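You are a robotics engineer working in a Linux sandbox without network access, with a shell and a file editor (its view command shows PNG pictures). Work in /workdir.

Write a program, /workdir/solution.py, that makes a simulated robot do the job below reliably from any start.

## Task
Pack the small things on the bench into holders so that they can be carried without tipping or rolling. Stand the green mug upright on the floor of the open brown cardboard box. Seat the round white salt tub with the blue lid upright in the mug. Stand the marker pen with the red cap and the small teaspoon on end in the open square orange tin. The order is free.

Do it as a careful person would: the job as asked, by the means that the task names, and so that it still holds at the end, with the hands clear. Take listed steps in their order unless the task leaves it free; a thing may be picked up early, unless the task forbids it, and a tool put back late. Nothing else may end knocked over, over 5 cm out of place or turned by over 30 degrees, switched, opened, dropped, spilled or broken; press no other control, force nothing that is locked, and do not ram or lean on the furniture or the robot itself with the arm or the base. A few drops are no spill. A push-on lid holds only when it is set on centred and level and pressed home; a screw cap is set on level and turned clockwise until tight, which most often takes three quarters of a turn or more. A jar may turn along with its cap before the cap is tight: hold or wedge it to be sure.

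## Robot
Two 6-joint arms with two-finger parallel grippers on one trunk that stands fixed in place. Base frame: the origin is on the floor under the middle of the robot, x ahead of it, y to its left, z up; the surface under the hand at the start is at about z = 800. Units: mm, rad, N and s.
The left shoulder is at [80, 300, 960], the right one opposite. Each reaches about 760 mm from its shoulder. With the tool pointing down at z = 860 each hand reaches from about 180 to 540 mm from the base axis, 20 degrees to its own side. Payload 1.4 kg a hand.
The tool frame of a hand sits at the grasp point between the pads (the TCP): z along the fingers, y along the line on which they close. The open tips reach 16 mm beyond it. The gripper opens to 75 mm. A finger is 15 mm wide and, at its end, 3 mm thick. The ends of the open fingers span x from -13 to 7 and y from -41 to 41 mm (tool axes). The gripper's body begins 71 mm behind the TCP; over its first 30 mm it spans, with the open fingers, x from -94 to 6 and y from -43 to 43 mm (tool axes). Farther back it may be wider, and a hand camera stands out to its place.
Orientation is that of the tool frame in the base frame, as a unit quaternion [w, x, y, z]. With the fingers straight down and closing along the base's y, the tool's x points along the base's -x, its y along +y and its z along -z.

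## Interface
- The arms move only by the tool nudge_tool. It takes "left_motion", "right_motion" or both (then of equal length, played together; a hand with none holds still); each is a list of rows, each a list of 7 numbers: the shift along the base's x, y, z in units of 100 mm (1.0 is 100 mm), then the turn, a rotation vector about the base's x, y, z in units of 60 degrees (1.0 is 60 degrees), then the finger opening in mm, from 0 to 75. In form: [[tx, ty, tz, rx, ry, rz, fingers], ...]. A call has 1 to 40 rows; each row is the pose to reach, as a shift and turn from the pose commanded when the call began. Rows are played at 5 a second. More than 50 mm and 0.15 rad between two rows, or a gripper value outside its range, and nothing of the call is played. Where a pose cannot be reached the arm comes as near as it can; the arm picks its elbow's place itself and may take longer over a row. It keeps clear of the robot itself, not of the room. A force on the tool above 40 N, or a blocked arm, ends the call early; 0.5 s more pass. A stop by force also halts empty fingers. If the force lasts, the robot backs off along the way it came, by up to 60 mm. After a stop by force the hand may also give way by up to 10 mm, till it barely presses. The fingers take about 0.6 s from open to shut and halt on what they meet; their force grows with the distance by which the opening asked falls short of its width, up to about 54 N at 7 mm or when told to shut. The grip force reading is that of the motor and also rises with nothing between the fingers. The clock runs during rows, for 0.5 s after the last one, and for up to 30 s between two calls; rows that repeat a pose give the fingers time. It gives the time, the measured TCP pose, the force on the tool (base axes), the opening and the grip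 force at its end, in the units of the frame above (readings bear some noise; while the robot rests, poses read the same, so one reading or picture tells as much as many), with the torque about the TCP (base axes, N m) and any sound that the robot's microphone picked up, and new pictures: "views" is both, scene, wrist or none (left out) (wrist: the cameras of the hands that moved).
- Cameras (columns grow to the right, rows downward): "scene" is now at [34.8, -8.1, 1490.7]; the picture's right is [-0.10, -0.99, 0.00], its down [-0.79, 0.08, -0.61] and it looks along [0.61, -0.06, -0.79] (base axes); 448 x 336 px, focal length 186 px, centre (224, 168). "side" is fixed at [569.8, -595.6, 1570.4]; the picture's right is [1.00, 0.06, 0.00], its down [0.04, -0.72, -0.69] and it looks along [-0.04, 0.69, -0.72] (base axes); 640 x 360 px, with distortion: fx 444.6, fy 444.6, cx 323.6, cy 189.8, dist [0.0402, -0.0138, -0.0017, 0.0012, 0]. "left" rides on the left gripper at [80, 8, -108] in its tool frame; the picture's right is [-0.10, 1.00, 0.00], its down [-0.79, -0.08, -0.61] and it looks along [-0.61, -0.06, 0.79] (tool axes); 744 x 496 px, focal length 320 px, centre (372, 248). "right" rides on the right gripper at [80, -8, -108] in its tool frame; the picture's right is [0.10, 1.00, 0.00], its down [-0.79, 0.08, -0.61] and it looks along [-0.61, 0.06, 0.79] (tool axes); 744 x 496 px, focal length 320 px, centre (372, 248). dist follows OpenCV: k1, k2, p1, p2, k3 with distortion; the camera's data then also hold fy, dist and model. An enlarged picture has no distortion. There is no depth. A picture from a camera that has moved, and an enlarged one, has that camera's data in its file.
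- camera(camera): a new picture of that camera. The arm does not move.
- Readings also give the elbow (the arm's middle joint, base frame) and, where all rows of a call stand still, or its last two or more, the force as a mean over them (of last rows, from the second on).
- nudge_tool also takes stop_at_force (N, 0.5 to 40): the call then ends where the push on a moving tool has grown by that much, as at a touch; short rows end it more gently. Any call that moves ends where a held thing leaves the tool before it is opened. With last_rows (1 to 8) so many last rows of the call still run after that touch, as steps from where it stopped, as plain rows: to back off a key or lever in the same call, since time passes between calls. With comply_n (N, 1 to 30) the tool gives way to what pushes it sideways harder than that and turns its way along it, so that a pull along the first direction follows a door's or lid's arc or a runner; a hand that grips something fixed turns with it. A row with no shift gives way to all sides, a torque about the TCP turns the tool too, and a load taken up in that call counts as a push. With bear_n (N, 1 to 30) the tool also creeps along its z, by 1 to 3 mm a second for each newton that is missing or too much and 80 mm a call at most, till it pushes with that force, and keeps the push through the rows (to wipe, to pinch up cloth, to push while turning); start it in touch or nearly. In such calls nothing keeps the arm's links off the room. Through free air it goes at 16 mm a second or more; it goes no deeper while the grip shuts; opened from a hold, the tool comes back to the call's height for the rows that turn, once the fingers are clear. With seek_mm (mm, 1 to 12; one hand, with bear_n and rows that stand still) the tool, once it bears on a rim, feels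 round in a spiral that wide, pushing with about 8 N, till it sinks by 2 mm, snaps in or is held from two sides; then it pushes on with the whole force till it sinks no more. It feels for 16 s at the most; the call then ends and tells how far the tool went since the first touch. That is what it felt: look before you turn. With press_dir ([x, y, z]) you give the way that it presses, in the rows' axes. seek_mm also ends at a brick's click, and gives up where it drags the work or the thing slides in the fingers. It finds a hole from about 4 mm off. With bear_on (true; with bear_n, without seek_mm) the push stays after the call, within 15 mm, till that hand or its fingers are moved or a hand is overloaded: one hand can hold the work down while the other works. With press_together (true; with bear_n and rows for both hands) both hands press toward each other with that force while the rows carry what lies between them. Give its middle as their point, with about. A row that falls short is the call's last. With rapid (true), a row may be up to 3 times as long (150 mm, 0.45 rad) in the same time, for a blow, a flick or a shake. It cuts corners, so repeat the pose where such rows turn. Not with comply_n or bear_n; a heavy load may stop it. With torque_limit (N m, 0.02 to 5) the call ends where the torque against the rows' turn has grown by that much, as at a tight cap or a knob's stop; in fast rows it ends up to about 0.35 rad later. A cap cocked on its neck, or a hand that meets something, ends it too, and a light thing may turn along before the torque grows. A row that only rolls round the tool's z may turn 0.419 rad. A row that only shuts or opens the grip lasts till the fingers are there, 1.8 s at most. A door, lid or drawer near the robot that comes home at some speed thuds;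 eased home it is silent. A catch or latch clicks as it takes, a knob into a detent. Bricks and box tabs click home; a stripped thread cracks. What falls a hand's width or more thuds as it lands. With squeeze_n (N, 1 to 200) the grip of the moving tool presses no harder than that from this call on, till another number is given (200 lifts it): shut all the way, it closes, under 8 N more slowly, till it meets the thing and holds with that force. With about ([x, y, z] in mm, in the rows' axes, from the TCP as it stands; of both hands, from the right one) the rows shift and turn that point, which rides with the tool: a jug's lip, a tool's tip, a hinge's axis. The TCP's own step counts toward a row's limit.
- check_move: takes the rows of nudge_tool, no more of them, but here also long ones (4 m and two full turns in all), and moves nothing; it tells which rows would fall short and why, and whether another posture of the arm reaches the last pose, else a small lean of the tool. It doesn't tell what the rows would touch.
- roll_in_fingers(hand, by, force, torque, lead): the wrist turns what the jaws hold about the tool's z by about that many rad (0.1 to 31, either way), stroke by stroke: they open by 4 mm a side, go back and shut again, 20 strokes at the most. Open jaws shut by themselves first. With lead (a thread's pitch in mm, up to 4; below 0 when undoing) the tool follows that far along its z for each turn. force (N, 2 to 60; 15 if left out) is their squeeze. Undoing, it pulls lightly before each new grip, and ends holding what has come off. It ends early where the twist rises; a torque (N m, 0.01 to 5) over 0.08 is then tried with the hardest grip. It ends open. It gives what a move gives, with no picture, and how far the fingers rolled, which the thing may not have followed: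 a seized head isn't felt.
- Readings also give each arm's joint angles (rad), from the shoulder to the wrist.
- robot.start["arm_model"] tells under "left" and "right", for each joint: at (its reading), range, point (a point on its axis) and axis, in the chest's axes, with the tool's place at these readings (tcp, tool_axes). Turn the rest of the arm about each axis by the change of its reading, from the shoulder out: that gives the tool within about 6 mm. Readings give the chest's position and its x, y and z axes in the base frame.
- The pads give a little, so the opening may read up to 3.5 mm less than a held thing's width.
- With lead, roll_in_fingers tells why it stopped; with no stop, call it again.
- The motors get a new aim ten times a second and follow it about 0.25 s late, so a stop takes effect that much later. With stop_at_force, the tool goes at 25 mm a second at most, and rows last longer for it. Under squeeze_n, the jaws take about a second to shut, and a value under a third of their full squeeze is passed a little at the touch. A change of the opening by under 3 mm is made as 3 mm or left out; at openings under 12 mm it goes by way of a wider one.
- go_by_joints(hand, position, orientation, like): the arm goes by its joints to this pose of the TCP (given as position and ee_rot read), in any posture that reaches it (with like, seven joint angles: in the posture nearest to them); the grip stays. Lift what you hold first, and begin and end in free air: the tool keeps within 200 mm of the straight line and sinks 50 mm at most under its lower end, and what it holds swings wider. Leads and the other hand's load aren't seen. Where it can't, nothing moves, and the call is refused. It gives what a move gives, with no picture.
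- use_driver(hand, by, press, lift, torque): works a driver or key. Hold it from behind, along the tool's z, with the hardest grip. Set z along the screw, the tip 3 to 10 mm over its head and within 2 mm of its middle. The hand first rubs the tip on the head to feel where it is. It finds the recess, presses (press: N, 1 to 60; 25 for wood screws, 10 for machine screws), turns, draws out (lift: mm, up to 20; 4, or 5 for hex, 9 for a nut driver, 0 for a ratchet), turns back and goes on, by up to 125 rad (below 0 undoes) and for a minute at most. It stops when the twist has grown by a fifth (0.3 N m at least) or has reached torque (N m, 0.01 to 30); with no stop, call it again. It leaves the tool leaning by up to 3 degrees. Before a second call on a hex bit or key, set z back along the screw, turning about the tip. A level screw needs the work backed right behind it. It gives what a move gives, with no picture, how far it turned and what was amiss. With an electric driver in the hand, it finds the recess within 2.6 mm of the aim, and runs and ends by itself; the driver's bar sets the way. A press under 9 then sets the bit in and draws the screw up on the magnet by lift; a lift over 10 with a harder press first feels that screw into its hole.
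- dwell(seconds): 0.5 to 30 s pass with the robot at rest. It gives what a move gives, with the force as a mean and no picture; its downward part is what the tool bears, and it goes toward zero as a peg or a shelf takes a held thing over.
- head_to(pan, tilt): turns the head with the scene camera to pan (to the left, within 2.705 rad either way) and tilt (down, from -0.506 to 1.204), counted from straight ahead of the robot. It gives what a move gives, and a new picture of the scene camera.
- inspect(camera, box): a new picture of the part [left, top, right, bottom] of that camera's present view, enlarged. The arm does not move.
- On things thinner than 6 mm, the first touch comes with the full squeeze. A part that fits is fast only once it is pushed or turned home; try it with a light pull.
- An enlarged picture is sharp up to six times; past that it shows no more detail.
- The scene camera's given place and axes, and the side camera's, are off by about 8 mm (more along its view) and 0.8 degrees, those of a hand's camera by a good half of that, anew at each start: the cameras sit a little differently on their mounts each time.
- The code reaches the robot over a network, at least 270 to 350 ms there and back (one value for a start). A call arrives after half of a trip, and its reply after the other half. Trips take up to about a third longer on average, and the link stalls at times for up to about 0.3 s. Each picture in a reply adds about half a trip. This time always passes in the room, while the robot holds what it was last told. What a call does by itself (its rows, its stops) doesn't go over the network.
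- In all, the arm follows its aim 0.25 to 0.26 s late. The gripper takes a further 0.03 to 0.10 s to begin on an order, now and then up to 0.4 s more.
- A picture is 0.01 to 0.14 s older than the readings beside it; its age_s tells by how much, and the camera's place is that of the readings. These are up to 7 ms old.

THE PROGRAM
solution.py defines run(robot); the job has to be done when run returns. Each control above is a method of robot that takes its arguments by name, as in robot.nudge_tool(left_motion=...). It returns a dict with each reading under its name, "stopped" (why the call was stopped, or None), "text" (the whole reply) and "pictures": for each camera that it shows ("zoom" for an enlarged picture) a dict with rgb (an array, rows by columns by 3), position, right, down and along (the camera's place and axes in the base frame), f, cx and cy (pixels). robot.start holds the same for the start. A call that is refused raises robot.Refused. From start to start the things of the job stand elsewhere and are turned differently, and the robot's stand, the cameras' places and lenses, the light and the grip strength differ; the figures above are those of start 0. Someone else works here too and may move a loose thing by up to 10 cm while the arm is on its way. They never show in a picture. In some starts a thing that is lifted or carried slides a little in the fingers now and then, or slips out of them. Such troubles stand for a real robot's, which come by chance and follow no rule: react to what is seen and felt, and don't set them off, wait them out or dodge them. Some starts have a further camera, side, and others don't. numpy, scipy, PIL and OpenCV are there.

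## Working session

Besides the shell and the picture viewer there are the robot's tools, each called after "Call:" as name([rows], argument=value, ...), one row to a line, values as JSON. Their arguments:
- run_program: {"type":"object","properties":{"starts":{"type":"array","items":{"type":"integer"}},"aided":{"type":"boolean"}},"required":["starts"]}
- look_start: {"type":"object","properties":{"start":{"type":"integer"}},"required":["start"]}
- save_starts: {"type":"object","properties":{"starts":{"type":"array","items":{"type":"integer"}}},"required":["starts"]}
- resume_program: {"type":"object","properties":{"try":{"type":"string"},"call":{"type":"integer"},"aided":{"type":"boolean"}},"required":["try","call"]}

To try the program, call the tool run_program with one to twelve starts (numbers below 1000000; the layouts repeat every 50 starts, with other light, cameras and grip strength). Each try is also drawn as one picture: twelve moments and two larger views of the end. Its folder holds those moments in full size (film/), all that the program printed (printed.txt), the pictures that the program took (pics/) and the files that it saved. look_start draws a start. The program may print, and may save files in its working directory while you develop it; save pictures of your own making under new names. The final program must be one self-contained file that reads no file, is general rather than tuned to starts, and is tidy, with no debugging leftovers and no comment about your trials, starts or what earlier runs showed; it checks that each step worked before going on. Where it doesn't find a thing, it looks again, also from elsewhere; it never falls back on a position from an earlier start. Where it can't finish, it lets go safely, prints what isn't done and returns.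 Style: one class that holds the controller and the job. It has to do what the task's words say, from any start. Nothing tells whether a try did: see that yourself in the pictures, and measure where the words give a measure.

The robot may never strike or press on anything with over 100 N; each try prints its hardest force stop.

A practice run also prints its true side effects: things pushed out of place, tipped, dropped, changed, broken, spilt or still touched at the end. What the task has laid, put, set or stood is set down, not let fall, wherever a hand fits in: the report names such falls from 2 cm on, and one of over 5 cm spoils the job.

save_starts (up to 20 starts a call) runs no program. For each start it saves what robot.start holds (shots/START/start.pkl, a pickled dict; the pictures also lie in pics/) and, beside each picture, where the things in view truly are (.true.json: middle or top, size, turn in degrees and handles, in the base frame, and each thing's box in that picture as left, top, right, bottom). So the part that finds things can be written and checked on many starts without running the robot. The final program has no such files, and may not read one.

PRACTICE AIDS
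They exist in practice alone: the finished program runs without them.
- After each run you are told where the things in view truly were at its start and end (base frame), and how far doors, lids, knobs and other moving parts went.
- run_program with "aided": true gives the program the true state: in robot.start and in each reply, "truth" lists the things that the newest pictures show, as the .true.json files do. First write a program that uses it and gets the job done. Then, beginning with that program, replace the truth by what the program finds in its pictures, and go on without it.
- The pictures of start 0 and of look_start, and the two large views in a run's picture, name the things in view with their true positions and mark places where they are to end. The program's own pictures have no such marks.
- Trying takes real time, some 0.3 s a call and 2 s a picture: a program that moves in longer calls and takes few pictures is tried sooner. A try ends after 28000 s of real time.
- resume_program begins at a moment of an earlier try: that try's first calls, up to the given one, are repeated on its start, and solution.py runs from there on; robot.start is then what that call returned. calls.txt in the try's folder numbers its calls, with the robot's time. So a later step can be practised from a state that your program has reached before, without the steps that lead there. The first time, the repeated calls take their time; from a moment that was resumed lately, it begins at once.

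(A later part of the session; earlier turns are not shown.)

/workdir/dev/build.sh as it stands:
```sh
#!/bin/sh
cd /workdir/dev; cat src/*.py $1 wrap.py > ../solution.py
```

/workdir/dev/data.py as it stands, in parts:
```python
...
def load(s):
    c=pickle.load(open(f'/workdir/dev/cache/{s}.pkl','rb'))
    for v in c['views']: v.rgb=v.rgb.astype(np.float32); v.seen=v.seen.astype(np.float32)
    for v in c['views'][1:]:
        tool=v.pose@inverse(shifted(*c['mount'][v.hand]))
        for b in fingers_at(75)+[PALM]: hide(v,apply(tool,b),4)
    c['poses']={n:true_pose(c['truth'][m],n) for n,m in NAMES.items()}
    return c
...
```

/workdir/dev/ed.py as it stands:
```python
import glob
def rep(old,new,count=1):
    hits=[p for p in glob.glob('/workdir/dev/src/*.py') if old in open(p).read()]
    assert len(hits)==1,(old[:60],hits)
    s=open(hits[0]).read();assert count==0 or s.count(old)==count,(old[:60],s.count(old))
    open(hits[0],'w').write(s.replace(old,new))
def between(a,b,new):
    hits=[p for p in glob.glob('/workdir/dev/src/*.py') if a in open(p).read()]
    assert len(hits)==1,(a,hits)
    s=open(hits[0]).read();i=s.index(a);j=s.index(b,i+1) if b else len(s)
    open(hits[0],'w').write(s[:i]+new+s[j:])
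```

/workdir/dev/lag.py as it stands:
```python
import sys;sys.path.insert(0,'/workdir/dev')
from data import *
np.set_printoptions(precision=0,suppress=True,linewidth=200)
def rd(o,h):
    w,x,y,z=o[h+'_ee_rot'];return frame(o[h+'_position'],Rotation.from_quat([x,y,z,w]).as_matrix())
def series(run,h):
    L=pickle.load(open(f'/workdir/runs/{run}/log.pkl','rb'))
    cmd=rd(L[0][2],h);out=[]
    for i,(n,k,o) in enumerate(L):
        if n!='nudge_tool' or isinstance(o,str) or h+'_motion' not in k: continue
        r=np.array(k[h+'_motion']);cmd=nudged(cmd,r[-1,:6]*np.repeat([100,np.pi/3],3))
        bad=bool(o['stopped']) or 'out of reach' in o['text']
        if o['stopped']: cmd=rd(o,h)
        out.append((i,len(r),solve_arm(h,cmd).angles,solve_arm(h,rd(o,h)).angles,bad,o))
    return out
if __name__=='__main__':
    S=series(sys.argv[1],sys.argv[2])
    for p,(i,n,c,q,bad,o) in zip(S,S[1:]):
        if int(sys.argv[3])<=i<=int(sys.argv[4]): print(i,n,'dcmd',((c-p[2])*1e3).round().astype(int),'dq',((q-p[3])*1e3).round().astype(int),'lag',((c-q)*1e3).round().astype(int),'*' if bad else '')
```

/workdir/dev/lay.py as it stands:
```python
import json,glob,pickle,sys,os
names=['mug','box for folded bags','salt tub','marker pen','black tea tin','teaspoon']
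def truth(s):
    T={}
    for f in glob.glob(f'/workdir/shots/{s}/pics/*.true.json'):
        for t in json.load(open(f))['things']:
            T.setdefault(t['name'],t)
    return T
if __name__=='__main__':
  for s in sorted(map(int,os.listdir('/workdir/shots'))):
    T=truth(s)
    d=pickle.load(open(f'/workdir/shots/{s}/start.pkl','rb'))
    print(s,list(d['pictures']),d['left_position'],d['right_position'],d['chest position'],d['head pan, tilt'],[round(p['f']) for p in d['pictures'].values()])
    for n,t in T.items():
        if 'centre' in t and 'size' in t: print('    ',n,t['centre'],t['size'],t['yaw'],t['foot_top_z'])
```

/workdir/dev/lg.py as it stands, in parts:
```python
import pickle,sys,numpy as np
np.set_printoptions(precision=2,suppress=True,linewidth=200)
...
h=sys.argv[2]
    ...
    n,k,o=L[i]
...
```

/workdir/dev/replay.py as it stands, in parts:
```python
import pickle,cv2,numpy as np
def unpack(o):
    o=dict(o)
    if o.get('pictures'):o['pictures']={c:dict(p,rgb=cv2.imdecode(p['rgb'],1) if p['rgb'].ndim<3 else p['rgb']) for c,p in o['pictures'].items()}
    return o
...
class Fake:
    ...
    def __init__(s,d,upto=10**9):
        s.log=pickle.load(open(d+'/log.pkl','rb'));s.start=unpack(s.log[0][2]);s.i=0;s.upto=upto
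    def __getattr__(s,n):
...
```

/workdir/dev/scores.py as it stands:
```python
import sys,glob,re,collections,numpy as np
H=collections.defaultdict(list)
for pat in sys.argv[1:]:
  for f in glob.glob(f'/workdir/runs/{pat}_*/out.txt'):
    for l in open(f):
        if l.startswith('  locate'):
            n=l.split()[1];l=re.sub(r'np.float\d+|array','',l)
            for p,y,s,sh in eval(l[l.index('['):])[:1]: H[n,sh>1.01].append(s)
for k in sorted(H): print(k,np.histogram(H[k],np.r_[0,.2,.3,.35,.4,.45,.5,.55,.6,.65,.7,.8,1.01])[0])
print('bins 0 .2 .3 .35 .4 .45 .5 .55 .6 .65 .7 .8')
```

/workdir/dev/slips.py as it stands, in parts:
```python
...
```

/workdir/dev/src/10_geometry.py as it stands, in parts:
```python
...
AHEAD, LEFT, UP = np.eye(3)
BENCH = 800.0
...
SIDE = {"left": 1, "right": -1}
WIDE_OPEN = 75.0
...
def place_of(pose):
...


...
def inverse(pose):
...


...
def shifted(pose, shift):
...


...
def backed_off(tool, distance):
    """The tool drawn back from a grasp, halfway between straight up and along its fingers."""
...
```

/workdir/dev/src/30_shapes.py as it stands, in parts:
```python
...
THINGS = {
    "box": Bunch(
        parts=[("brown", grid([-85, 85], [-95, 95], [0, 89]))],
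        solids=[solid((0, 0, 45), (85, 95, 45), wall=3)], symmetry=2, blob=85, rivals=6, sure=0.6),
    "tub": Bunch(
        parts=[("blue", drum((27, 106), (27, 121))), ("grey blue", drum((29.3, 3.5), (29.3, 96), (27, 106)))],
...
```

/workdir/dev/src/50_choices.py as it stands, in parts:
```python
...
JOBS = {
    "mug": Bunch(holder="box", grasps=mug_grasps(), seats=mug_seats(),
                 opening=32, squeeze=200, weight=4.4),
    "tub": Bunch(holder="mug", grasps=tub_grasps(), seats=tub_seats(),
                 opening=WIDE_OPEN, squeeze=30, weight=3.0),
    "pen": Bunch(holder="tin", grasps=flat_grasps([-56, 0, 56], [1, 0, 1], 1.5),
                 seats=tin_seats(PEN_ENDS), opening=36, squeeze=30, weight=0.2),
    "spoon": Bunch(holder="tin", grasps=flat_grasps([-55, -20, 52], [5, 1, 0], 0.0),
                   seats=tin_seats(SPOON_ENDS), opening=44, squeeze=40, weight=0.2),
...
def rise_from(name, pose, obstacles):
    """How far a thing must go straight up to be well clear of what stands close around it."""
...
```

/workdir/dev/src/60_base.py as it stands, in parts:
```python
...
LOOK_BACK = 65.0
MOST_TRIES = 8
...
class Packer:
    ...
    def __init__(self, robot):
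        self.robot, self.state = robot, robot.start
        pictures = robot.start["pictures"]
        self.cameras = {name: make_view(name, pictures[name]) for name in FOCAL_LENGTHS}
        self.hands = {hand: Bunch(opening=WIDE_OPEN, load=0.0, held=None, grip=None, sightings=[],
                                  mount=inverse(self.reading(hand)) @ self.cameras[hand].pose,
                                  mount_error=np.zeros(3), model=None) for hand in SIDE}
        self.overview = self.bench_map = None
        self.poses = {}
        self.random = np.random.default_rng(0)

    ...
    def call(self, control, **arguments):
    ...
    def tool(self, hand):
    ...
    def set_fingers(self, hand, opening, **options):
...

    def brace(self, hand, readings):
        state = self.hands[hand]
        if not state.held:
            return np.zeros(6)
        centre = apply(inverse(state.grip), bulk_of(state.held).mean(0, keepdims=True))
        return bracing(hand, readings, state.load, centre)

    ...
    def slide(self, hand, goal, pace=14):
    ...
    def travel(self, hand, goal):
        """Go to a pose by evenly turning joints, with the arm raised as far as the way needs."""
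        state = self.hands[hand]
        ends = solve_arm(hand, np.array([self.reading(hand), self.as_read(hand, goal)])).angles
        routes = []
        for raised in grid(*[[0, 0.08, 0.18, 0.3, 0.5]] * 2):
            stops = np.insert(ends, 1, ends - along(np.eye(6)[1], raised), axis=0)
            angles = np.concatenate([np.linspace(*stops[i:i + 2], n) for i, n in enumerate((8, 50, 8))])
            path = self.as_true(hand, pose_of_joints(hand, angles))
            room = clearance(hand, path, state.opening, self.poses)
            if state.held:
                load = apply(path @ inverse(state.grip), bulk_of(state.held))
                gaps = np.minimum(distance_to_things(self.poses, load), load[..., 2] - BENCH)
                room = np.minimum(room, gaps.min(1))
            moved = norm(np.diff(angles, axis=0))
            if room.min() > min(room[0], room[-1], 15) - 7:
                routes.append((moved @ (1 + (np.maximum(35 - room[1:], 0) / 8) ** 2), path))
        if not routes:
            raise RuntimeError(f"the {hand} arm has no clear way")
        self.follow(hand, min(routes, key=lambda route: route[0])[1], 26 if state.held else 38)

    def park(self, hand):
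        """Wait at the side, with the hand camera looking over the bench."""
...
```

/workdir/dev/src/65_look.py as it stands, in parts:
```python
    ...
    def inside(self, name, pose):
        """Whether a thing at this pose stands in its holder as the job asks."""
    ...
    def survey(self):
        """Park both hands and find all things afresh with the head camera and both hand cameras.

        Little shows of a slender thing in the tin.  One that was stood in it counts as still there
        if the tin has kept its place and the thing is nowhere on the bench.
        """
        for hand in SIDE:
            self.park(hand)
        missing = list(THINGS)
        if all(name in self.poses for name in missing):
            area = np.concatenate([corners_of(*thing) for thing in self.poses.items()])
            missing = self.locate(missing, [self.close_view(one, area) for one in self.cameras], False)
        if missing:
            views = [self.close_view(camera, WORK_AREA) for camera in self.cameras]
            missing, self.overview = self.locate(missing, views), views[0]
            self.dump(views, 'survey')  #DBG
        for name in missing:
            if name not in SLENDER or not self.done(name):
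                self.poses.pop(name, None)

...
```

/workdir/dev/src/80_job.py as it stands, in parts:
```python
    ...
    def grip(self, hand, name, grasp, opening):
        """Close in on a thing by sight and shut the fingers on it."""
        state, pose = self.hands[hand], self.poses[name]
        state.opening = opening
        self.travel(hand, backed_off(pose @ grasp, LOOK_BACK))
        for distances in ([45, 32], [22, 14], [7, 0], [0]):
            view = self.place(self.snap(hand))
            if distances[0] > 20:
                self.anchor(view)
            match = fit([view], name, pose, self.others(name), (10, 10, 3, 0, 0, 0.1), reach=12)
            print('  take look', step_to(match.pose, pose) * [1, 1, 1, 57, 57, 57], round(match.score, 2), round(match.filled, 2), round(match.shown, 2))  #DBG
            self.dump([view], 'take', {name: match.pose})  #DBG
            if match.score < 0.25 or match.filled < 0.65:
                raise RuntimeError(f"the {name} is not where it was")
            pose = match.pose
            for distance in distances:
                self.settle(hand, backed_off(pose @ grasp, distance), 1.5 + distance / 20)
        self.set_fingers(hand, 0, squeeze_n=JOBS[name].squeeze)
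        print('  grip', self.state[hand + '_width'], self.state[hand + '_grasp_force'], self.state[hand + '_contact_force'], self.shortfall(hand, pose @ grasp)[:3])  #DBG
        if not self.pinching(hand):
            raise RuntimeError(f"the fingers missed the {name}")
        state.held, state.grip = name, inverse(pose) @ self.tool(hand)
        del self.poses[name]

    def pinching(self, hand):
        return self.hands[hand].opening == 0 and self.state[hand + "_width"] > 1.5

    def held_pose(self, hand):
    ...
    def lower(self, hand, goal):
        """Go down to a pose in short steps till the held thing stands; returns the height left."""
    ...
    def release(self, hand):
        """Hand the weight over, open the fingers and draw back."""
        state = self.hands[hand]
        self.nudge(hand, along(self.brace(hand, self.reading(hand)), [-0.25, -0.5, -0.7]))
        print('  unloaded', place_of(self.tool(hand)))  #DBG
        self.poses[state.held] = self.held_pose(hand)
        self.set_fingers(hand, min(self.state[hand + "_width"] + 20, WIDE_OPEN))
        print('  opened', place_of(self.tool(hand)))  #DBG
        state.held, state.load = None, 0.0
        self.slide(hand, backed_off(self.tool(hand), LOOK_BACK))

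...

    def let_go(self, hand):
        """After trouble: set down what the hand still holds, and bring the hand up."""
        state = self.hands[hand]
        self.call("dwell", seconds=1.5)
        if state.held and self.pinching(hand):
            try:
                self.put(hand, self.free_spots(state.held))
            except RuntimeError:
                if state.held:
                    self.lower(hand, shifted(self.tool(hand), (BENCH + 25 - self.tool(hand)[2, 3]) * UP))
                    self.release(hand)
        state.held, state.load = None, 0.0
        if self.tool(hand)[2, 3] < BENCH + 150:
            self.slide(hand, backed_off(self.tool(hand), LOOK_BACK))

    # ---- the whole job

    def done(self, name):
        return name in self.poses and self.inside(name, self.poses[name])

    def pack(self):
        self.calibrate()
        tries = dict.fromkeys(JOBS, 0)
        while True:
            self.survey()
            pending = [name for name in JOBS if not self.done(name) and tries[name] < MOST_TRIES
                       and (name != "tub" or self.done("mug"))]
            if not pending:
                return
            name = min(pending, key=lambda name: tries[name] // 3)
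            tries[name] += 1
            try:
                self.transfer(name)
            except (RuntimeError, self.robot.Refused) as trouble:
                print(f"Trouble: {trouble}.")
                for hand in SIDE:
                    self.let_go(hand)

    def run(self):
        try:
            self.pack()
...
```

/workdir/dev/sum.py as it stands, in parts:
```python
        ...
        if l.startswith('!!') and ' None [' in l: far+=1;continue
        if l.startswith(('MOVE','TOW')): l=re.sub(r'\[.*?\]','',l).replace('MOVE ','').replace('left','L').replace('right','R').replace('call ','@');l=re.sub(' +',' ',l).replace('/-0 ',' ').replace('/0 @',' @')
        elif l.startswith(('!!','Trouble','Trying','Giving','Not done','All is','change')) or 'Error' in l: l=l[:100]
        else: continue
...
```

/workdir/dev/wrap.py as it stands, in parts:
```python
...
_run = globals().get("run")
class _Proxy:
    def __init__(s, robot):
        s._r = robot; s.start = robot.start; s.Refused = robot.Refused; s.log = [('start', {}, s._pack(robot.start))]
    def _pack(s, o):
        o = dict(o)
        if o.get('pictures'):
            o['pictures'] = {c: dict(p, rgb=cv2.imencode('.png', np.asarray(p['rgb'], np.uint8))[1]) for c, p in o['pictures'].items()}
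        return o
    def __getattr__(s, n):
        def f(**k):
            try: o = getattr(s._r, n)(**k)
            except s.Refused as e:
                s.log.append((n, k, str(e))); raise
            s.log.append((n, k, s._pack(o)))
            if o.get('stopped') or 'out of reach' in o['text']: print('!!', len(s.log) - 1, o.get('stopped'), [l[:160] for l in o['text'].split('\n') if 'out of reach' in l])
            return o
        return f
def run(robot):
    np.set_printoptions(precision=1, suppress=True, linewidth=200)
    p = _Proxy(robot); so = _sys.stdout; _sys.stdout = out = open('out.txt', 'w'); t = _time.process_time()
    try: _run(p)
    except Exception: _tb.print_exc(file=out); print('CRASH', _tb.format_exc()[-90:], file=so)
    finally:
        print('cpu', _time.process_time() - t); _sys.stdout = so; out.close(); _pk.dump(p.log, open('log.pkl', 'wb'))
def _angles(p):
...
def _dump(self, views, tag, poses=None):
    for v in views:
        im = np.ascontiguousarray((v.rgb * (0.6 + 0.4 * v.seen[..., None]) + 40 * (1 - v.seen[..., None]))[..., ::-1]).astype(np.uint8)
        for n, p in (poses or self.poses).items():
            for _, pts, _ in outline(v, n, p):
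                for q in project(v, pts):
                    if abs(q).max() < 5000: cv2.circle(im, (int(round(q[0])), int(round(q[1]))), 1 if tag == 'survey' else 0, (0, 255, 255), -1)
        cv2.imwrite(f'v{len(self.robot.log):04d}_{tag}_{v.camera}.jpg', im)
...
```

```bash
cd /workdir/dev && cat > e3.py <<'E'
from ed import *
rep('rivals=6, sure=0.6','rivals=3, sure=0.6')
between('    def let_go(self, hand):','def run(robot):','''    def let_go(self, hand):
        """Put back what a hand still holds after trouble, and bring the hand up empty."""
        state = self.hands[hand]
        if state.opening == 0:
            self.call("dwell", seconds=2)
            if state.held and self.pinching(hand):
                rise, drop = (rise_from(state.held, pose, self.poses) * UP
                              for pose in (self.held_pose(hand), state.origin))
                self.slide(hand, shifted(self.tool(hand), rise))
                self.travel(hand, shifted(state.origin, drop) @ state.grip)
                self.lower(hand, state.origin @ state.grip)
                return self.release(hand)
            state.held, state.load = None, 0.0
            self.loosen(hand)
        if self.tool(hand)[2, 3] < BENCH + 150:
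            self.slide(hand, backed_off(self.tool(hand), LOOK_BACK))

    def abandon(self, hand):
        """Set a thing that cannot be put back down on whatever is under it."""
        self.lower(hand, shifted(self.tool(hand), (BENCH + 20 - self.tool(hand)[2, 3]) * UP))
        self.release(hand)

    # ---- the whole job

    def done(self, name):
        return name in self.poses and self.inside(name, self.poses[name])

    def attempt(self, step, *arguments, times=1):
        """Whether a step works within so many attempts."""
        for _ in range(times):
            try:
                step(*arguments)
                return True
            except (RuntimeError, self.robot.Refused) as trouble:
                print(f"Trouble: {trouble}.")
        return False

    def run(self):
        tries = dict.fromkeys(JOBS, 0)
        ready = self.attempt(self.calibrate, times=2)
        while ready and self.attempt(self.survey, times=5):
            pending = [name for name in JOBS if not self.done(name) and tries[name] < MOST_TRIES
                       and (name != "tub" or self.done("mug"))]
            if not pending:
                break
            name = min(pending, key=lambda name: tries[name] // 4)
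            tries[name] += 1
            self.attempt(self.transfer, name)
        for hand in SIDE:
            if self.hands[hand].held:
                self.attempt(self.abandon, hand)
        undone = [f"the {name} is not in the {job.holder}" for name, job in JOBS.items()
                  if not self.done(name)]
        print("Not done: " + "; ".join(undone) + "." if undone else "All is packed.")


''')
rep('''        self.set_fingers(hand, min(self.state[hand + "_width"] + 20, WIDE_OPEN))
''','''        self.loosen(hand)
''')
rep('''    def brace(self, hand''','''    def loosen(self, hand):
        self.set_fingers(hand, min(self.state[hand + "_width"] + 20, WIDE_OPEN))

    def brace(self, hand''')
rep('''        if not self.pinching(hand):
            raise RuntimeError(f"the fingers missed the {name}")
        state.held, state.grip = name, inverse(pose) @ self.tool(hand)
''','''        if self.state[hand + "_width"] < 3:
            raise RuntimeError(f"the fingers missed the {name}")
        state.held, state.origin, state.grip = name, pose, inverse(pose) @ self.tool(hand)
''')
rep('self.state[hand + "_width"] > 1.5','self.state[hand + "_width"] > 0.8')
rep('''held=None, grip=None, sightings=[],
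''','''held=None, origin=None, grip=None,
''')
rep('mount_error=np.zeros(3), model=None)','mount_error=np.zeros(3), sightings=[], model=None)')
rep('''        for hand in SIDE:
            self.park(hand)
        missing = list(THINGS)''','''        for hand in SIDE:
            self.let_go(hand)
            self.park(hand)
        missing = list(THINGS)''')
rep('''            if room.min() > min(room[0], room[-1], 15) - 7:
                routes.append((moved @ (1 + (np.maximum(35 - room[1:], 0) / 8) ** 2), path))
''','''            squeeze = max(min(room[0], room[-1], 15) - 7 - room.min(), 0)
            if squeeze < 12:
                routes.append((moved @ (1 + (np.maximum(35 - room[1:], 0) / 8) ** 2) + 10 * squeeze, path))
''')
s=open('wrap.py').read()
s=s.replace("class _Proxy:","""class _Log:
    def __init__(s): s.n = 0; s.f = open('log.pkl', 'wb')
    def append(s, x): _pk.dump(x, s.f); s.f.flush(); s.n += 1
    def __len__(s): return s.n
class _Proxy:""").replace("s.log = [('start', {}, s._pack(robot.start))]","s.log = _Log(); s.log.append(('start', {}, s._pack(robot.start)))")
s=s.replace("open('out.txt', 'w')","open('out.txt', 'w', buffering=1)").replace("; _pk.dump(p.log, open('log.pkl', 'wb'))","").replace("print('cpu', _time.process_time() - t)","print('cpu', _time.process_time() - t, 'MB', __import__('resource').getrusage(0).ru_maxrss // 1024)")
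s=s.replace("im = np.ascontiguousarray((v.rgb * (0.6 + 0.4 * v.seen[..., None]) + 40 * (1 - v.seen[..., None]))[..., ::-1]).astype(np.uint8)","im = np.ascontiguousarray(v.rgb.astype(np.uint8)[..., ::-1]); im[v.seen < 0.5] //= 2")
open('wrap.py','w').write(s)
s=open('replay.py').read()
s=s.replace("def unpack","""def load_log(d):
    f=open(d+'/log.pkl','rb');o=[]
    try:
        while 1:o.append(pickle.load(f))
    except Exception:pass
    return o[0] if isinstance(o[0],list) else o
def unpack""").replace("pickle.load(open(d+'/log.pkl','rb'));s.start","load_log(d);s.start")
open('replay.py','w').write(s)
E
python3 e3.py && ./build.sh; grep -n "pickle.load" lg.py lag.py slips.py; cat plantest.py; grep -n TRUNK src/10_geometry.py
```

```text
lg.py:3:L=pickle.load(open(f'/workdir/runs/{sys.argv[1]}/log.pkl','rb'))
lag.py:7:    L=pickle.load(open(f'/workdir/runs/{run}/log.pkl','rb'))
slips.py:7:    try: log=pickle.load(open(d+'/log.pkl','rb'))
import sys,time;sys.path.insert(0,'/workdir/dev')
from data import *
from lay import truth
def ang(p):
    c=axis_of(p,1);return '%.0f'%(np.arctan2(-p[2,0],-p[2,2])/DEG)
names=sys.argv[1].split(',')
for s in map(int,sys.argv[2:]):
    st=pickle.load(open(f'/workdir/shots/{s}/start.pkl','rb'));job=Packer(Bunch(start=st));T=truth(s)
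    if any(m not in T for m in NAMES.values()): print(s,'incomplete');continue
    job.poses={n:true_pose(T[m],n) for n,m in NAMES.items()}
    v=job.overview=job.cameras['scene'];v.wood=wood_shade([v])
    t=time.time();o=f'{s:2d}'
    for n in names:
        o+=f' | {n}'
        if n=='mug' and job.poses[n][0,3]>690:
            try:
                h,g,pull=job.plan_tow();o+=f' (tow {h[0]} {ang(job.poses[n]@g)} r{norm(apply(g,FINGER)[0,:2]):.0f} s{solve_arm(h,job.poses[n]@g).slack:.0f})'
            except RuntimeError: o+=' (no tow)'
        for k in range(3):
            m=job.plan(n)
            if m.cost==np.inf: o+=' INF';break
            g,c=m.spots or job.seats(n)
            c=c+job.handling_costs(m.hand,n,g,m.grasp[None])[:,0]
            o+=f" {m.hand[0].upper()}{m.cost:.0f} {ang(job.poses[n]@m.grasp)} s{solve_arm(m.hand,job.poses[n]@m.grasp).slack:.0f}"+(' >' if m.spots else (f" x{m.grasp[0,3]:.0f} {ang(g[c.argmin()]@m.grasp)}" if n in SLENDER else ''))
            job.poses[n]=g[c.argmin()]
            if not m.spots: break
    print(o,f'{time.time()-t:.0f}s',flush=True)
22:TRUNK = 100.0
```

```bash
cd /workdir/dev && python3 - <<'E'
from ed import *
rep('''        self.loosen(hand)
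        print('  opened', place_of(self.tool(hand)))  #DBG
        state.held, state.load = None, 0.0
''','''        state.held, state.load = None, 0.0
        self.loosen(hand)
''')
import re
for f in ('lg.py','lag.py'):
    s=open(f).read();s=re.sub(r"pickle.load\(open\(f'(.*?)/log.pkl','rb'\)\)",r"__import__('replay').load_log(f'\1')",s);open(f,'w').write(s)
s=open('slips.py').read().replace("pickle.load(open(d+'/log.pkl','rb'))","__import__('replay').load_log(d)");open('slips.py','w').write(s)
s=open('sum.py').read().replace("'change')","'cpu')").replace("l=l[:100]","l=re.sub(r'\\.\\d{3,}','',l.replace('the commanded pose is now the measured one',''))[:90]").replace("        if l.startswith(('MOVE'","        if l.startswith('Trouble') and 'was stopped' in l: continue\n        if l.startswith(('MOVE'");open('sum.py','w').write(s)
E
./build.sh; ls ../shots | wc -l; (python3 plantest.py mug,tub,pen,spoon $(seq 0 19) > /tmp/p1.txt 2>&1 & python3 plantest.py mug,tub,pen,spoon $(seq 20 39) > /tmp/p2.txt 2>&1; wait); cat /tmp/p1.txt /tmp/p2.txt | sed 's/(tow[^)]*) //; s/ s[0-9]*//g'
```

```text
40
 0 | mug R15 66 > L3 58 | tub L6 70 | pen L3 -21 x59 62 |poon R12 42 x57 -44 2s
 1 | mug L1 50 | tub L6 70 | pen L2 -7 x57 76 |poon R7 -14 x54 73 1s
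 2 | mug L13 66 | tub L7 70 | pen R8 35 x-60 -41 |poon R6 0 x52 87 2s
 3 | mug INF | tub L50 15 > L50 15 > L50 15 > | pen R2 -7 x-57 83 |poon R8 0 x52 86 5s
 4 | mug R12 66 > L0 40 | tub L6 70 | pen L2 -14 x58 76 |poon R10 0 x52 87 3s
 5 | mug INF | tub L50 46 > R49 28 > R49 28 > | pen L3 -14 x-58 76 |poon R8 0 x52 86 5s
 6 | mug L1 50 | tub R6 70 | pen R2 -14 x58 76 |poon R8 -7 x53 80 2s
 7 | mug INF | tub L52 15 > L52 15 > L52 15 > | pen L3 -14 x-58 69 |poon R12 0 x-56 93 6s
 8 | mug L0 40 | tub L7 62 | pen L5 -21 x-59 69 |poon R11 -21 x55 66 1s
 9 | mug L0 28 | tub L7 54 | pen L2 0 x56 83 |poon R8 -7 x53 80 2s
10 | mug L1 50 | tub L6 62 | pen L2 -14 x58 76 |poon R10 7 x52 93 1s
11 | mug L1 50 | tub L6 70 | pen L2 0 x56 83 |poon R14 -7 x-56 86 2s
12 | mug L0 40 | tub L7 62 | pen R2 -14 x-58 76 |poon R15 21 > R8 0 x52 87 3s
13 | mug R10 58 > L1 50 | tub L6 70 | pen R3 0 x-56 83 |poon R6 0 x52 86 2s
14 | mug R6 66 | tub R6 70 | pen L2 -14 x-58 69 |poon R9 -21 x55 65 1s
15 | mug L2 58 | tub L6 70 | pen L2 0 x56 84 |poon R8 -7 x53 79 1s
16 | mug L2 58 | tub L7 54 | pen L9 28 x-59 -52 |poon R15 35 x56 -52 2s
17 | mug L14 66 | tub L7 62 | pen L2 -7 x-57 76 |poon R7 0 x52 87 2s
18 | mug L7 66 | tub L7 54 | pen L2 -7 x57 83 |poon R6 0 x52 86 1s
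19 | mug L7 66 | tub L8 54 | pen L2 -7 x57 76 |poon R7 0 x52 87 1s
20 | mug INF | tub L47 28 > R47 28 > R47 28 > | pen R9 28 > R2 0 x56 84 |poon R14 0 > R11 -7 x53 79 8s
21 | mug L1 50 | tub L6 70 | pen R9 21 > R2 -7 x57 83 |poon R15 0 > R9 -7 x53 79 4s
22 | mug L1 50 | tub L7 54 | pen R3 -14 x58 69 |poon R13 35 x56 -52 2s
23 | mug R23 66 > L1 50 | tub L6 70 | pen L2 -7 x-57 76 |poon R7 0 x52 87 3s
24 | mug R13 66 > L1 50 | tub L8 54 | pen R2 0 x56 84 |poon R14 7 x52 89 4s
25 | mug L6 66 | tub L6 70 | pen L2 -14 x-58 76 |poon R10 0 x52 86 1s
26 | mug R9 50 > L1 50 | tub L7 62 | pen L7 42 x-61 -43 |poon R14 14 > R7 0 x52 86 4s
27 | mug L10 66 | tub L8 46 | pen L4 -7 x-57 83 |poon R13 -14 x-57 79 2s
28 | mug L2 58 | tub L6 70 | pen L3 -7 x-57 76 |poon R12 -7 x-56 86 1s
29 | mug R8 50 > L1 50 | tub L6 70 | pen L3 -14 x-58 69 |poon R13 -7 x-56 86 3s
30 | mug R10 58 > L0 40 | tub L8 46 | pen L3 -14 x58 69 |poon R8 -7 x53 80 2s
31 | mug INF | tub L45 15 > L45 15 > L45 15 > | pen L10 42 > R2 -7 x-57 76 |poon L15 -7 x53 79 7s
32 | mug L7 66 | tub L7 62 | pen L2 -14 x-58 76 |poon R14 35 > R7 0 x52 86 2s
33 | mug R12 66 > L0 28 | tub L7 54 | pen R2 -14 x58 69 |poon R6 -14 x54 72 3s
34 | mug L3 58 | tub L6 70 | pen R9 42 x-61 -45 |poon R14 0 x-56 93 2s
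35 | mug R16 66 > L1 50 | tub L6 70 | pen R2 0 x56 83 |poon R11 -7 x53 79 3s
36 | mug R9 58 > L1 40 | tub L6 70 | pen R3 -14 x-58 69 |poon R6 0 x52 86 3s
37 | mug R16 66 > L1 50 | tub L6 70 | pen L2 0 x-56 83 |poon R14 -7 > L8 0 x52 86 4s
38 | mug R8 50 > L2 58 | tub L8 62 | pen L2 -7 x-57 76 |poon R15 -21 x-58 72 3s
39 | mug L4 58 | tub L6 70 | pen L9 42 > L2 -7 x-57 83 |poon R15 -14 x-57 80 4s
```

```bash
cd /workdir/dev && python3 - <<'E'
from ed import *
rep('[-55, -20, 52], [5, 1, 0]','[-55, -20, 52], [12, 1, 0]')
E
./build.sh; python3 plantest.py pen,spoon 7 11 27 28 29 34 38 39 | sed 's/ s[0-9]\+//g'; rm -f /tmp/box_*.pkl; df -h /workdir | tail -1
```

```text
 7 | pen L3 -14 x-58 69 | spoon R13 -35 x57 52 2s
11 | pen L2 0 x56 83 | spoon R16 7 > R8 0 x52 87 3s
27 | pen L4 -7 x-57 83 | spoon R15 -7 > L8 -7 x53 80 2s
28 | pen L10 14 x-55 90 | spoon L14 14 > L8 0 x52 87 3s
29 | pen R11 14 x57 -65 | spoon R13 14 > R7 -7 x53 80 2s
34 | pen R9 42 x-61 -45 | spoon R16 -14 > R10 -21 x55 66 3s
38 | pen L2 -14 x-58 69 | spoon R16 -14 > R8 -14 x54 72 2s
39 | pen L9 42 > L2 -7 x-57 83 | spoon R16 -7 > R9 -7 x53 79 4s
/dev/vda        252G  6.0G   76G   8% /
```

Call:
run_program(starts=[17,18,19,21,22,23,24,26,27])

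```text
start 17: the program ran to its end; ended at 505 s after 392 calls; force stops 0; side effects: none; picture: runs/024_start17/film.png
truly, at the start (base frame, mm): mug middle [695.0, 9.0, 847.0], turned 120.0 degrees; bag box top [639.0, 239.0, 804.0], turned 135.0 degrees; salt tub middle [386.0, 345.0, 861.0], turned -39.0 degrees; marker pen middle [329.0, 122.0, 809.0], turned 99.0 degrees; black tea tin middle [553.0, -99.0, 856.0], turned 83.0 degrees; teaspoon middle [341.0, -281.0, 807.0], turned 45.0 degrees; box for folded bags middle [639.0, 239.0, 845.0], turned 135.0 degrees; left packing bench drawer middle [573.0, 188.0, 672.0], slid to 0.0 (shut 0.0, open 620.0); rubber stamp middle [580.0, -490.0, 839.0], turned -90.0 degrees; flour scoop middle [710.0, -345.0, 821.0], turned 0.0 degrees; right packing bench drawer middle [573.0, -528.0, 672.0], slid to 0.0 (shut 0.0, open 620.0); lid middle [730.0, -180.0, 809.0], turned -90.0 degrees; ink pad middle [590.0, -620.0, 808.0], turned -90.0 degrees; plastic bag middle [908.0, 358.0, 813.0], its own corners [[828.0, 161.0, 800.0], [1027.0, 181.0, 818.0], [945.0, 604.0, 810.0], [810.0, 579.0, 804.0]], 71% lying open; cereal bowl middle [780.0, -510.0, 834.0], turned -90.0 degrees
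truly, at the end (base frame, mm): mug middle [620.0, 237.0, 851.0], turned 47.0 degrees; bag box top [639.0, 239.0, 804.0], turned 135.0 degrees; salt tub middle [611.0, 220.0, 872.0], turned -73.0 degrees; marker pen middle [550.0, -88.0, 871.0], turned -56.0 degrees; black tea tin middle [552.0, -99.0, 856.0], turned 83.0 degrees; teaspoon middle [530.0, -113.0, 873.0], turned -160.0 degrees; rubber stamp middle [580.0, -490.0, 839.0], turned -90.0 degrees; box for folded bags middle [639.0, 239.0, 845.0], turned 135.0 degrees
truly, parts that move: left packing bench drawer slides from 0 (shut) to 620 (open) mm: 0 at the start, 0 to 0 on the way, 0 at the end; right packing bench drawer slides from 0 (shut) to 620 (open) mm: 0 at the start, 0 to 0 on the way, 0 at the end; price checker switch turns from -7 (shut) to 7 (open) degrees: -7 at the start, -7 to -7 on the way, -7 at the end

start 18: the program ran to its end; ended at 420 s after 300 calls; force stops 0; side effects: none; picture: runs/024_start18/film.png
truly, at the start (base frame, mm): mug middle [687.0, 12.0, 847.0], turned 58.0 degrees; bag box top [600.0, 218.0, 804.0], turned -87.0 degrees; salt tub middle [359.0, 305.0, 861.0], turned -156.0 degrees; marker pen middle [363.0, 120.0, 809.0], turned -135.0 degrees; black tea tin middle [625.0, -139.0, 856.0], turned -125.0 degrees; teaspoon middle [452.0, -253.0, 807.0], turned -50.0 degrees; box for folded bags middle [600.0, 218.0, 845.0], turned -87.0 degrees; rubber stamp middle [630.0, -540.0, 839.0], turned -90.0 degrees; left packing bench drawer middle [623.0, 138.0, 672.0], slid to 0.0 (shut 0.0, open 620.0); flour scoop middle [760.0, -395.0, 821.0], turned 0.0 degrees; lid middle [780.0, -230.0, 809.0], turned -90.0 degrees;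 right packing bench drawer middle [623.0, -578.0, 672.0], slid to 0.0 (shut 0.0, open 620.0); ink pad middle [640.0, -670.0, 808.0], turned -90.0 degrees
truly, at the end (base frame, mm): mug middle [595.0, 227.0, 851.0], turned 54.0 degrees; bag box top [600.0, 218.0, 804.0], turned -87.0 degrees; salt tub middle [589.0, 213.0, 872.0], turned -168.0 degrees; marker pen middle [625.0, -142.0, 872.0], turned 112.0 degrees; black tea tin middle [622.0, -141.0, 856.0], turned -129.0 degrees; teaspoon middle [615.0, -149.0, 866.0], turned -43.0 degrees; box for folded bags middle [600.0, 218.0, 845.0], turned -87.0 degrees; rubber stamp middle [630.0, -540.0, 839.0], turned -90.0 degrees
truly, parts that move: left packing bench drawer slides from 0 (shut) to 620 (open) mm: 0 at the start, 0 to 0 on the way, 0 at the end; right packing bench drawer slides from 0 (shut) to 620 (open) mm: 0 at the start, 0 to 0 on the way, 0 at the end

start 19: the program ran to its end; ended at 387 s after 304 calls; force stops 0; side effects: none; picture: runs/024_start19/film.png
truly, at the start (base frame, mm): mug middle [687.0, -35.0, 847.0], turned -61.0 degrees; bag box top [644.0, 210.0, 804.0], turned 64.0 degrees; salt tub middle [319.0, 235.0, 861.0], turned -179.0 degrees; marker pen middle [298.0, 89.0, 809.0], turned -122.0 degrees; black tea tin middle [500.0, -24.0, 856.0], turned 10.0 degrees; teaspoon middle [366.0, -217.0, 807.0], turned 80.0 degrees; box for folded bags middle [644.0, 210.0, 845.0], turned 64.0 degrees; lid middle [730.0, -280.0, 809.0], turned -90.0 degrees; left packing bench drawer middle [573.0, 88.0, 672.0], slid to 0.0 (shut 0.0, open 620.0); flour scoop middle [710.0, -445.0, 821.0], turned 0.0 degrees; rubber stamp middle [580.0, -590.0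, 839.0], turned -90.0 degrees
truly, at the end (base frame, mm): mug middle [624.0, 210.0, 851.0], turned -30.0 degrees; salt tub middle [613.0, 217.0, 872.0], turned 179.0 degrees; marker pen middle [503.0, -29.0, 871.0], turned -40.0 degrees; black tea tin middle [499.0, -25.0, 856.0], turned 11.0 degrees; teaspoon middle [515.0, -2.0, 874.0], turned 55.0 degrees; rubber stamp middle [580.0, -590.0, 839.0], turned -90.0 degrees
truly, parts that move: left packing bench drawer slides from 0 (shut) to 620 (open) mm: 0 at the start, 0 to 0 on the way, 0 at the end; price checker switch turns from -7 (shut) to 7 (open) degrees: -7 at the start, -7 to -7 on the way, -7 at the end

start 21: the program ran to its end; ended at 603 s after 457 calls; force stops 0; side effects: none; picture: runs/024_start21/film.png
truly, at the start (base frame, mm): mug middle [605.0, -38.0, 847.0], turned -104.0 degrees; bag box top [686.0, 336.0, 804.0], turned 61.0 degrees; salt tub middle [485.0, 311.0, 861.0], turned 52.0 degrees; marker pen middle [473.0, 13.0, 809.0], turned 4.0 degrees; black tea tin middle [634.0, -186.0, 856.0], turned -87.0 degrees; teaspoon middle [483.0, -335.0, 807.0], turned 155.0 degrees; box for folded bags middle [686.0, 336.0, 845.0], turned 61.0 degrees; rubber stamp middle [680.0, -540.0, 839.0], turned -90.0 degrees; left packing bench drawer middle [673.0, 138.0, 672.0], slid to 0.0 (shut 0.0, open 620.0); flour scoop middle [810.0, -395.0, 821.0], turned 0.0 degrees; right packing bench drawer middle [673.0, -578.0, 672.0], slid to 0.0 (shut 0.0, open 620.0); lid middle [830.0, -230.0, 809.0], turned -90.0 degrees
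truly, at the end (base frame, mm): mug middle [692.0, 332.0, 851.0], turned -65.0 degrees; bag box top [686.0, 336.0, 804.0], turned 61.0 degrees; salt tub middle [686.0, 349.0, 872.0], turned 49.0 degrees; marker pen middle [649.0, -171.0, 871.0], turned -124.0 degrees; black tea tin middle [633.0, -187.0, 856.0], turned -88.0 degrees; teaspoon middle [627.0, -188.0, 866.0], turned 70.0 degrees
truly, parts that move: left packing bench drawer slides from 0 (shut) to 620 (open) mm: 0 at the start, 0 to 0 on the way, 0 at the end; right packing bench drawer slides from 0 (shut) to 620 (open) mm: 0 at the start, 0 to 0 on the way, 0 at the end

start 22: the program ran to its end; ended at 534 s after 406 calls; force stops 0; side effects: none; picture: runs/024_start22/film.png
truly, at the start (base frame, mm): mug middle [646.0, 16.0, 847.0], turned -18.0 degrees; bag box top [541.0, 232.0, 804.0], turned -111.0 degrees; salt tub middle [314.0, 165.0, 861.0], turned -31.0 degrees; marker pen middle [390.0, 37.0, 809.0], turned 143.0 degrees; black tea tin middle [374.0, -152.0, 856.0], turned -74.0 degrees; teaspoon middle [359.0, -242.0, 807.0], turned -176.0 degrees; box for folded bags middle [541.0, 232.0, 845.0], turned -111.0 degrees; rubber stamp middle [530.0, -540.0, 839.0], turned -90.0 degrees; flour scoop middle [660.0, -395.0, 821.0], turned 0.0 degrees; left packing bench drawer middle [523.0, 138.0, 672.0], slid to 0.0 (shut 0.0, open 620.0); lid middle [680.0, -230.0, 809.0], turned -90.0 degrees; right packing bench drawer middle [523.0, -578.0, 672.0], slid to 0.0 (shut 0.0, open 620.0); ink pad middle [540.0, -670.0, 808.0], turned -90.0 degrees; cereal bowl middle [730.0, -560.0, 834.0], turned -90.0 degrees
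truly, at the end (base frame, mm): mug middle [551.0, 245.0, 851.0], turned -12.0 degrees; salt tub middle [538.0, 249.0, 872.0], turned -14.0 degrees; marker pen middle [382.0, -142.0, 869.0], turned 64.0 degrees; black tea tin middle [374.0, -152.0, 856.0], turned -74.0 degrees; teaspoon middle [396.0, -152.0, 873.0], turned 68.0 degrees; box for folded bags middle [541.0, 232.0, 845.0], turned -111.0 degrees; rubber stamp middle [530.0, -540.0, 839.0], turned -90.0 degrees; flour scoop middle [660.0, -395.0, 821.0], turned 0.0 degrees
truly, parts that move: left packing bench drawer slides from 0 (shut) to 620 (open) mm: 0 at the start, 0 to 0 on the way, 0 at the end; right packing bench drawer slides from 0 (shut) to 620 (open) mm: 0 at the start, 0 to 0 on the way, 0 at the end; price checker switch turns from -7 (shut) to 7 (open) degrees: -7 at the start, -7 to -7 on the way, -7 at the end

start 23: the program ran to its end; ended at 443 s after 369 calls; force stops 0; side effects: none; picture: runs/024_start23/film.png
truly, at the start (base frame, mm): mug middle [705.0, -26.0, 847.0], turned -127.0 degrees; salt tub middle [440.0, 157.0, 861.0], turned 117.0 degrees; marker pen middle [317.0, 110.0, 809.0], turned 110.0 degrees; black tea tin middle [464.0, -51.0, 856.0], turned -108.0 degrees; teaspoon middle [406.0, -292.0, 807.0], turned 95.0 degrees; rubber stamp middle [580.0, -490.0, 839.0], turned -90.0 degrees; box for folded bags middle [678.0, 382.0, 845.0], turned -127.0 degrees; left packing bench drawer middle [573.0, 188.0, 672.0], slid to 0.0 (shut 0.0, open 620.0); flour scoop middle [710.0, -345.0, 821.0], turned 0.0 degrees; right packing bench drawer middle [573.0, -528.0, 672.0], slid to 0.0 (shut 0.0, open 620.0); lid middle [730.0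, -180.0, 809.0], turned -90.0 degrees; ink pad middle [590.0, -620.0, 808.0], turned -90.0 degrees; cereal bowl middle [780.0, -510.0, 834.0], turned -90.0 degrees
truly, at the end (base frame, mm): mug middle [666.0, 373.0, 851.0], turned -56.0 degrees; salt tub middle [659.0, 390.0, 872.0], turned 139.0 degrees; marker pen middle [472.0, -64.0, 870.0], turned 115.0 degrees; black tea tin middle [464.0, -52.0, 856.0], turned -108.0 degrees; teaspoon middle [463.0, -52.0, 865.0], turned 6.0 degrees; rubber stamp middle [580.0, -490.0, 839.0], turned -90.0 degrees; ink pad middle [590.0, -620.0, 808.0], turned -90.0 degrees; box for folded bags middle [678.0, 382.0, 845.0], turned -127.0 degrees
truly, parts that move: left packing bench drawer slides from 0 (shut) to 620 (open) mm: 0 at the start, 0 to 0 on the way, 0 at the end; right packing bench drawer slides from 0 (shut) to 620 (open) mm: 0 at the start, 0 to 0 on the way, 0 at the end; price checker switch turns from -7 (shut) to 7 (open) degrees: -7 at the start, -7 to -7 on the way, -7 at the end; spray bottle trigger turns from 0 (shut) to 20 (open) degrees: -0 at the start, -0 to -0 on the way, -0 at the end

start 24: the program ran to its end; ended at 476 s after 375 calls; force stops 0; side effects: none; picture: runs/024_start24/film.png
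truly, at the start (base frame, mm): mug middle [730.0, -122.0, 847.0], turned -65.0 degrees; bag box top [655.0, 103.0, 804.0], turned 22.0 degrees; salt tub middle [278.0, 187.0, 861.0], turned 101.0 degrees; marker pen middle [324.0, -84.0, 809.0], turned 26.0 degrees; black tea tin middle [481.0, -138.0, 856.0], turned -69.0 degrees; teaspoon middle [426.0, -339.0, 807.0], turned 63.0 degrees; box for folded bags middle [655.0, 103.0, 845.0], turned 22.0 degrees; lid middle [730.0, -280.0, 809.0], turned -90.0 degrees; flour scoop middle [710.0, -445.0, 821.0], turned 0.0 degrees; rubber stamp middle [580.0, -590.0, 839.0], turned -90.0 degrees; left packing bench drawer middle [573.0, 88.0, 672.0], slid to 0.0 (shut 0.0, open 620.0)
truly, at the end (base frame, mm): mug middle [641.0, 112.0, 851.0], turned -50.0 degrees; bag box top [655.0, 103.0, 804.0], turned 22.0 degrees; salt tub middle [633.0, 123.0, 872.0], turned 135.0 degrees; marker pen middle [472.0, -133.0, 871.0], turned 15.0 degrees; black tea tin middle [481.0, -138.0, 856.0], turned -69.0 degrees; teaspoon middle [503.0, -146.0, 873.0], turned -32.0 degrees; rubber stamp middle [580.0, -590.0, 839.0], turned -90.0 degrees
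truly, parts that move: left packing bench drawer slides from 0 (shut) to 620 (open) mm: 0 at the start, 0 to 0 on the way, 0 at the end; price checker switch turns from -7 (shut) to 7 (open) degrees: -7 at the start, -7 to -7 on the way, -7 at the end; right packing bench drawer slides from 0 (shut) to 620 (open) mm: 0 at the start, 0 to 0 on the way, 0 at the end

start 26: the program ran to its end; ended at 531 s after 411 calls; force stops 0; side effects: none; picture: runs/024_start26/film.png
truly, at the start (base frame, mm): mug middle [675.0, -127.0, 847.0], turned -91.0 degrees; bag box top [620.0, 320.0, 804.0], turned 121.0 degrees; salt tub middle [355.0, 180.0, 861.0], turned -62.0 degrees; marker pen middle [537.0, 150.0, 809.0], turned -18.0 degrees; black tea tin middle [439.0, 2.0, 856.0], turned -178.0 degrees; teaspoon middle [378.0, -122.0, 807.0], turned 63.0 degrees; box for folded bags middle [620.0, 320.0, 845.0], turned 121.0 degrees; rubber stamp middle [630.0, -490.0, 839.0], turned -90.0 degrees; left packing bench drawer middle [623.0, 188.0, 672.0], slid to 0.0 (shut 0.0, open 620.0); flour scoop middle [760.0, -345.0, 821.0], turned 0.0 degrees; right packing bench drawer middle [623.0, -528.0, 672.0], slid to 0.0 (shut 0.0, open 620.0); ink pad middle [640.0, -620.0, 808.0], turned -90.0 degrees; lid middle [780.0, -180.0, 809.0], turned -90.0 degrees
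truly, at the end (base frame, mm): mug middle [608.0, 345.0, 851.0], turned 41.0 degrees; salt tub middle [599.0, 334.0, 872.0], turned -55.0 degrees; marker pen middle [433.0, -5.0, 868.0], turned 47.0 degrees; black tea tin middle [439.0, 2.0, 856.0], turned -178.0 degrees; teaspoon middle [453.0, 2.0, 867.0], turned 90.0 degrees; box for folded bags middle [620.0, 320.0, 845.0], turned 121.0 degrees; rubber stamp middle [630.0, -490.0, 839.0], turned -90.0 degrees
truly, parts that move: left packing bench drawer slides from 0 (shut) to 620 (open) mm: 0 at the start, 0 to 0 on the way, 0 at the end; right packing bench drawer slides from 0 (shut) to 620 (open) mm: 0 at the start, 0 to 0 on the way, 0 at the end; price checker switch turns from -7 (shut) to 7 (open) degrees: -7 at the start, -7 to -7 on the way, -7 at the end

start 27: the program ran to its end; ended at 685 s after 544 calls; force stops 0; side effects: none; picture: runs/024_start27/film.png
truly, at the start (base frame, mm): mug middle [637.0, -70.0, 847.0], turned 170.0 degrees; salt tub middle [264.0, 170.0, 861.0], turned 123.0 degrees; marker pen middle [373.0, 113.0, 809.0], turned -87.0 degrees; black tea tin middle [420.0, -50.0, 856.0], turned -150.0 degrees; teaspoon middle [320.0, -341.0, 807.0], turned 150.0 degrees; box for folded bags middle [503.0, 339.0, 845.0], turned 124.0 degrees; rubber stamp middle [530.0, -540.0, 839.0], turned -90.0 degrees; flour scoop middle [660.0, -395.0, 821.0], turned 0.0 degrees; lid middle [680.0, -230.0, 809.0], turned -90.0 degrees; left packing bench drawer middle [523.0, 138.0, 672.0], slid to 0.0 (shut 0.0, open 620.0); ink pad middle [540.0, -670.0, 808.0], turned -90.0 degrees; cereal bowl middle [730.0, -560.0, 834.0], turned -90.0 degrees
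truly, at the end (base frame, mm): mug middle [511.0, 332.0, 851.0], turned -89.0 degrees; bag box top [503.0, 339.0, 804.0], turned 124.0 degrees; salt tub middle [515.0, 352.0, 872.0], turned 177.0 degrees; marker pen middle [439.0, -56.0, 871.0], turned -17.0 degrees; black tea tin middle [420.0, -50.0, 856.0], turned -150.0 degrees; teaspoon middle [417.0, -46.0, 866.0], turned 23.0 degrees; box for folded bags middle [503.0, 339.0, 845.0], turned 124.0 degrees; rubber stamp middle [530.0, -540.0, 839.0], turned -90.0 degrees; flour scoop middle [660.0, -395.0, 821.0], turned 0.0 degrees
truly, parts that move: left packing bench drawer slides from 0 (shut) to 620 (open) mm: 0 at the start, 0 to 0 on the way, 0 at the end; price checker switch turns from -7 (shut) to 7 (open) degrees: -7 at the start, -7 to -7 on the way, -7 at the end; right packing bench drawer slides from 0 (shut) to 620 (open) mm: 0 at the start, 0 to 0 on the way, 0 at the end
```

```bash
cd /workdir/dev && python3 sum.py 024; python3 scores.py 024; python3 slips.py 024
```

```text
17: FAR1 | mug L 11.8 -36/66 @58 | !! 83 stopped in row 5 (left hand): the held thing left the tool;  [] | TOW L -34/62 @106 | mug L 0.9 -7/50 @147 | tub L 6.9 27/62 @207 | pen L 1.6 -82/-14 @258 | spoon R 3.7 45/0 @320 | All is packed. | cpu 56 MB 388
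18: mug L 6.4 -26/66 @57 | tub L 7.1 6/54 @114 | pen L 2.3 -134/-7 @164 | spoon R 4.9 -49/0 @219 | All is packed. | cpu 45 MB 385
19: mug L 6.2 -27/66 @58 | tub L 7.7 -14/46 @123 | pen L 2.1 58/-14 @173 | spoon R 6.5 80/-7 @228 | All is packed. | cpu 44 MB 381
21: mug L 0.8 -19/50 @58 | Trouble: the mug is not where it was. | mug L 6.4 -28/66 @89 | FAR1 | tub L 5.8 -3/70 @147 | pen L 8.2 relay 3/28 @205 | pen R 2.3 120/-7 @267 | FAR1 | spoon R 13.0 relay -25/-7 @329 | spoon R 6.8 -75/-14 @379 | All is packed. | cpu 74 MB 389
22: mug L 0.7 -23/50 @58 | tub L 7.1 -24/54 @117 | pen R 3.3 143/-14 @173 | spoon R 11.4 5/35 @229 | FAR10 | Trouble: the fingers missed the spoon. | spoon R 15.9 relay -72/-14 @285 | spoon R 9.0 -119/-14 @333 | All is packed. | cpu 58 MB 385
23: mug R 15.7 relay 9/66 @58 | mug L 0.9 -4/50 @109 | tub L 5.8 -23/70 @168 | pen L 1.7 -71/-7 @222 | spoon R 5.2 95/0 @296 | All is packed. | cpu 55 MB 390
24: mug R 13.2 relay 39/66 @61 | mug L 1.0 -26/50 @119 | tub L 7.8 -50/54 @188 | pen R 2.8 25/0 @241 | spoon R 9.2 63/7 @303 | All is packed. | cpu 51 MB 389
26: mug R 13.3 relay 24/58 @56 | mug L 0.8 -70/50 @105 | tub L 6.8 -6/62 @178 | pen L 7.7 -19/42 @230 | spoon R 15.8 relay 63/14 @288 | spoon R 8.3 59/-21 @336 | All is packed. | cpu 57 MB 393
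27: mug R 6.0 relay 35/50 @58 | !! 85 stopped in row 4 (right hand): the held thing left the tool;  [] | mug L 8.8 -15/66 @109 | tub L 7.9 -49/46 @169 | pen L 3.3 93/-7 @229 | Trouble: the pen is not where it was. | pen L 1.9 -105/-14 @269 | spoon R 12.2 -29/28 @326 | FAR36 | Trouble: the fingers missed the spoon. | spoon R 13.0 -29/21 @380 | !! 397 stopped in row 5 (right hand): the held thing left the tool;  [] | spoon R 12.9 relay -31/7 @421 | spoon L 6.5 -122/-7 @467 | All is packed. | cpu 80 MB 394
('box', False) [ 0  0  0  0  0  0  0  0  0  0  2 16]
('box', True) [ 0  0  0  0  0  0  0  0  0  0  0 61]
('mug', False) [ 0  0  0  0  0  0  0  0  0  0  0 18]
('mug', True) [ 2  0  0  0  0  0  0  0  0  0  0 61]
('pen', False) [ 2  0  0  0  0  0  0  1  1  2  0 14]
('pen', True) [ 3  4  1  1  0  0  3  1  1  1  1 44]
('spoon', False) [12  0  0  0  0  0  0  0  0  0  0  9]
('spoon', True) [ 8  6  5  3  3  8  7  4  0  0 11 41]
('tin', False) [0 0 0 0 0 0 0 0 0 0 1 8]
('tin', True) [ 0  0  0  0  0  0  0  0  2  4 36 19]
('tub', False) [ 0  0  0  0  0  0  0  0  0  0  0 18]
('tub', True) [ 0  0  0  0  0  0  0  0  0  0 11 50]
bins 0 .2 .3 .35 .4 .45 .5 .55 .6 .65 .7 .8
/024_start17 83 MOVE mug [10. -3. 68.] dt 3.9 w 9.2 0.0 stopped in row 5 (le []
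/024_start27 85 MOVE mug [ 8.  4. 46.] dt 3.9 w 9.6 0.0 stopped in row 4 (ri []
/024_start27 397 MOVE spoon [-2.  0. 29.] dt 3.8 w 27.5 0.3 stopped in row 5 (ri []
```

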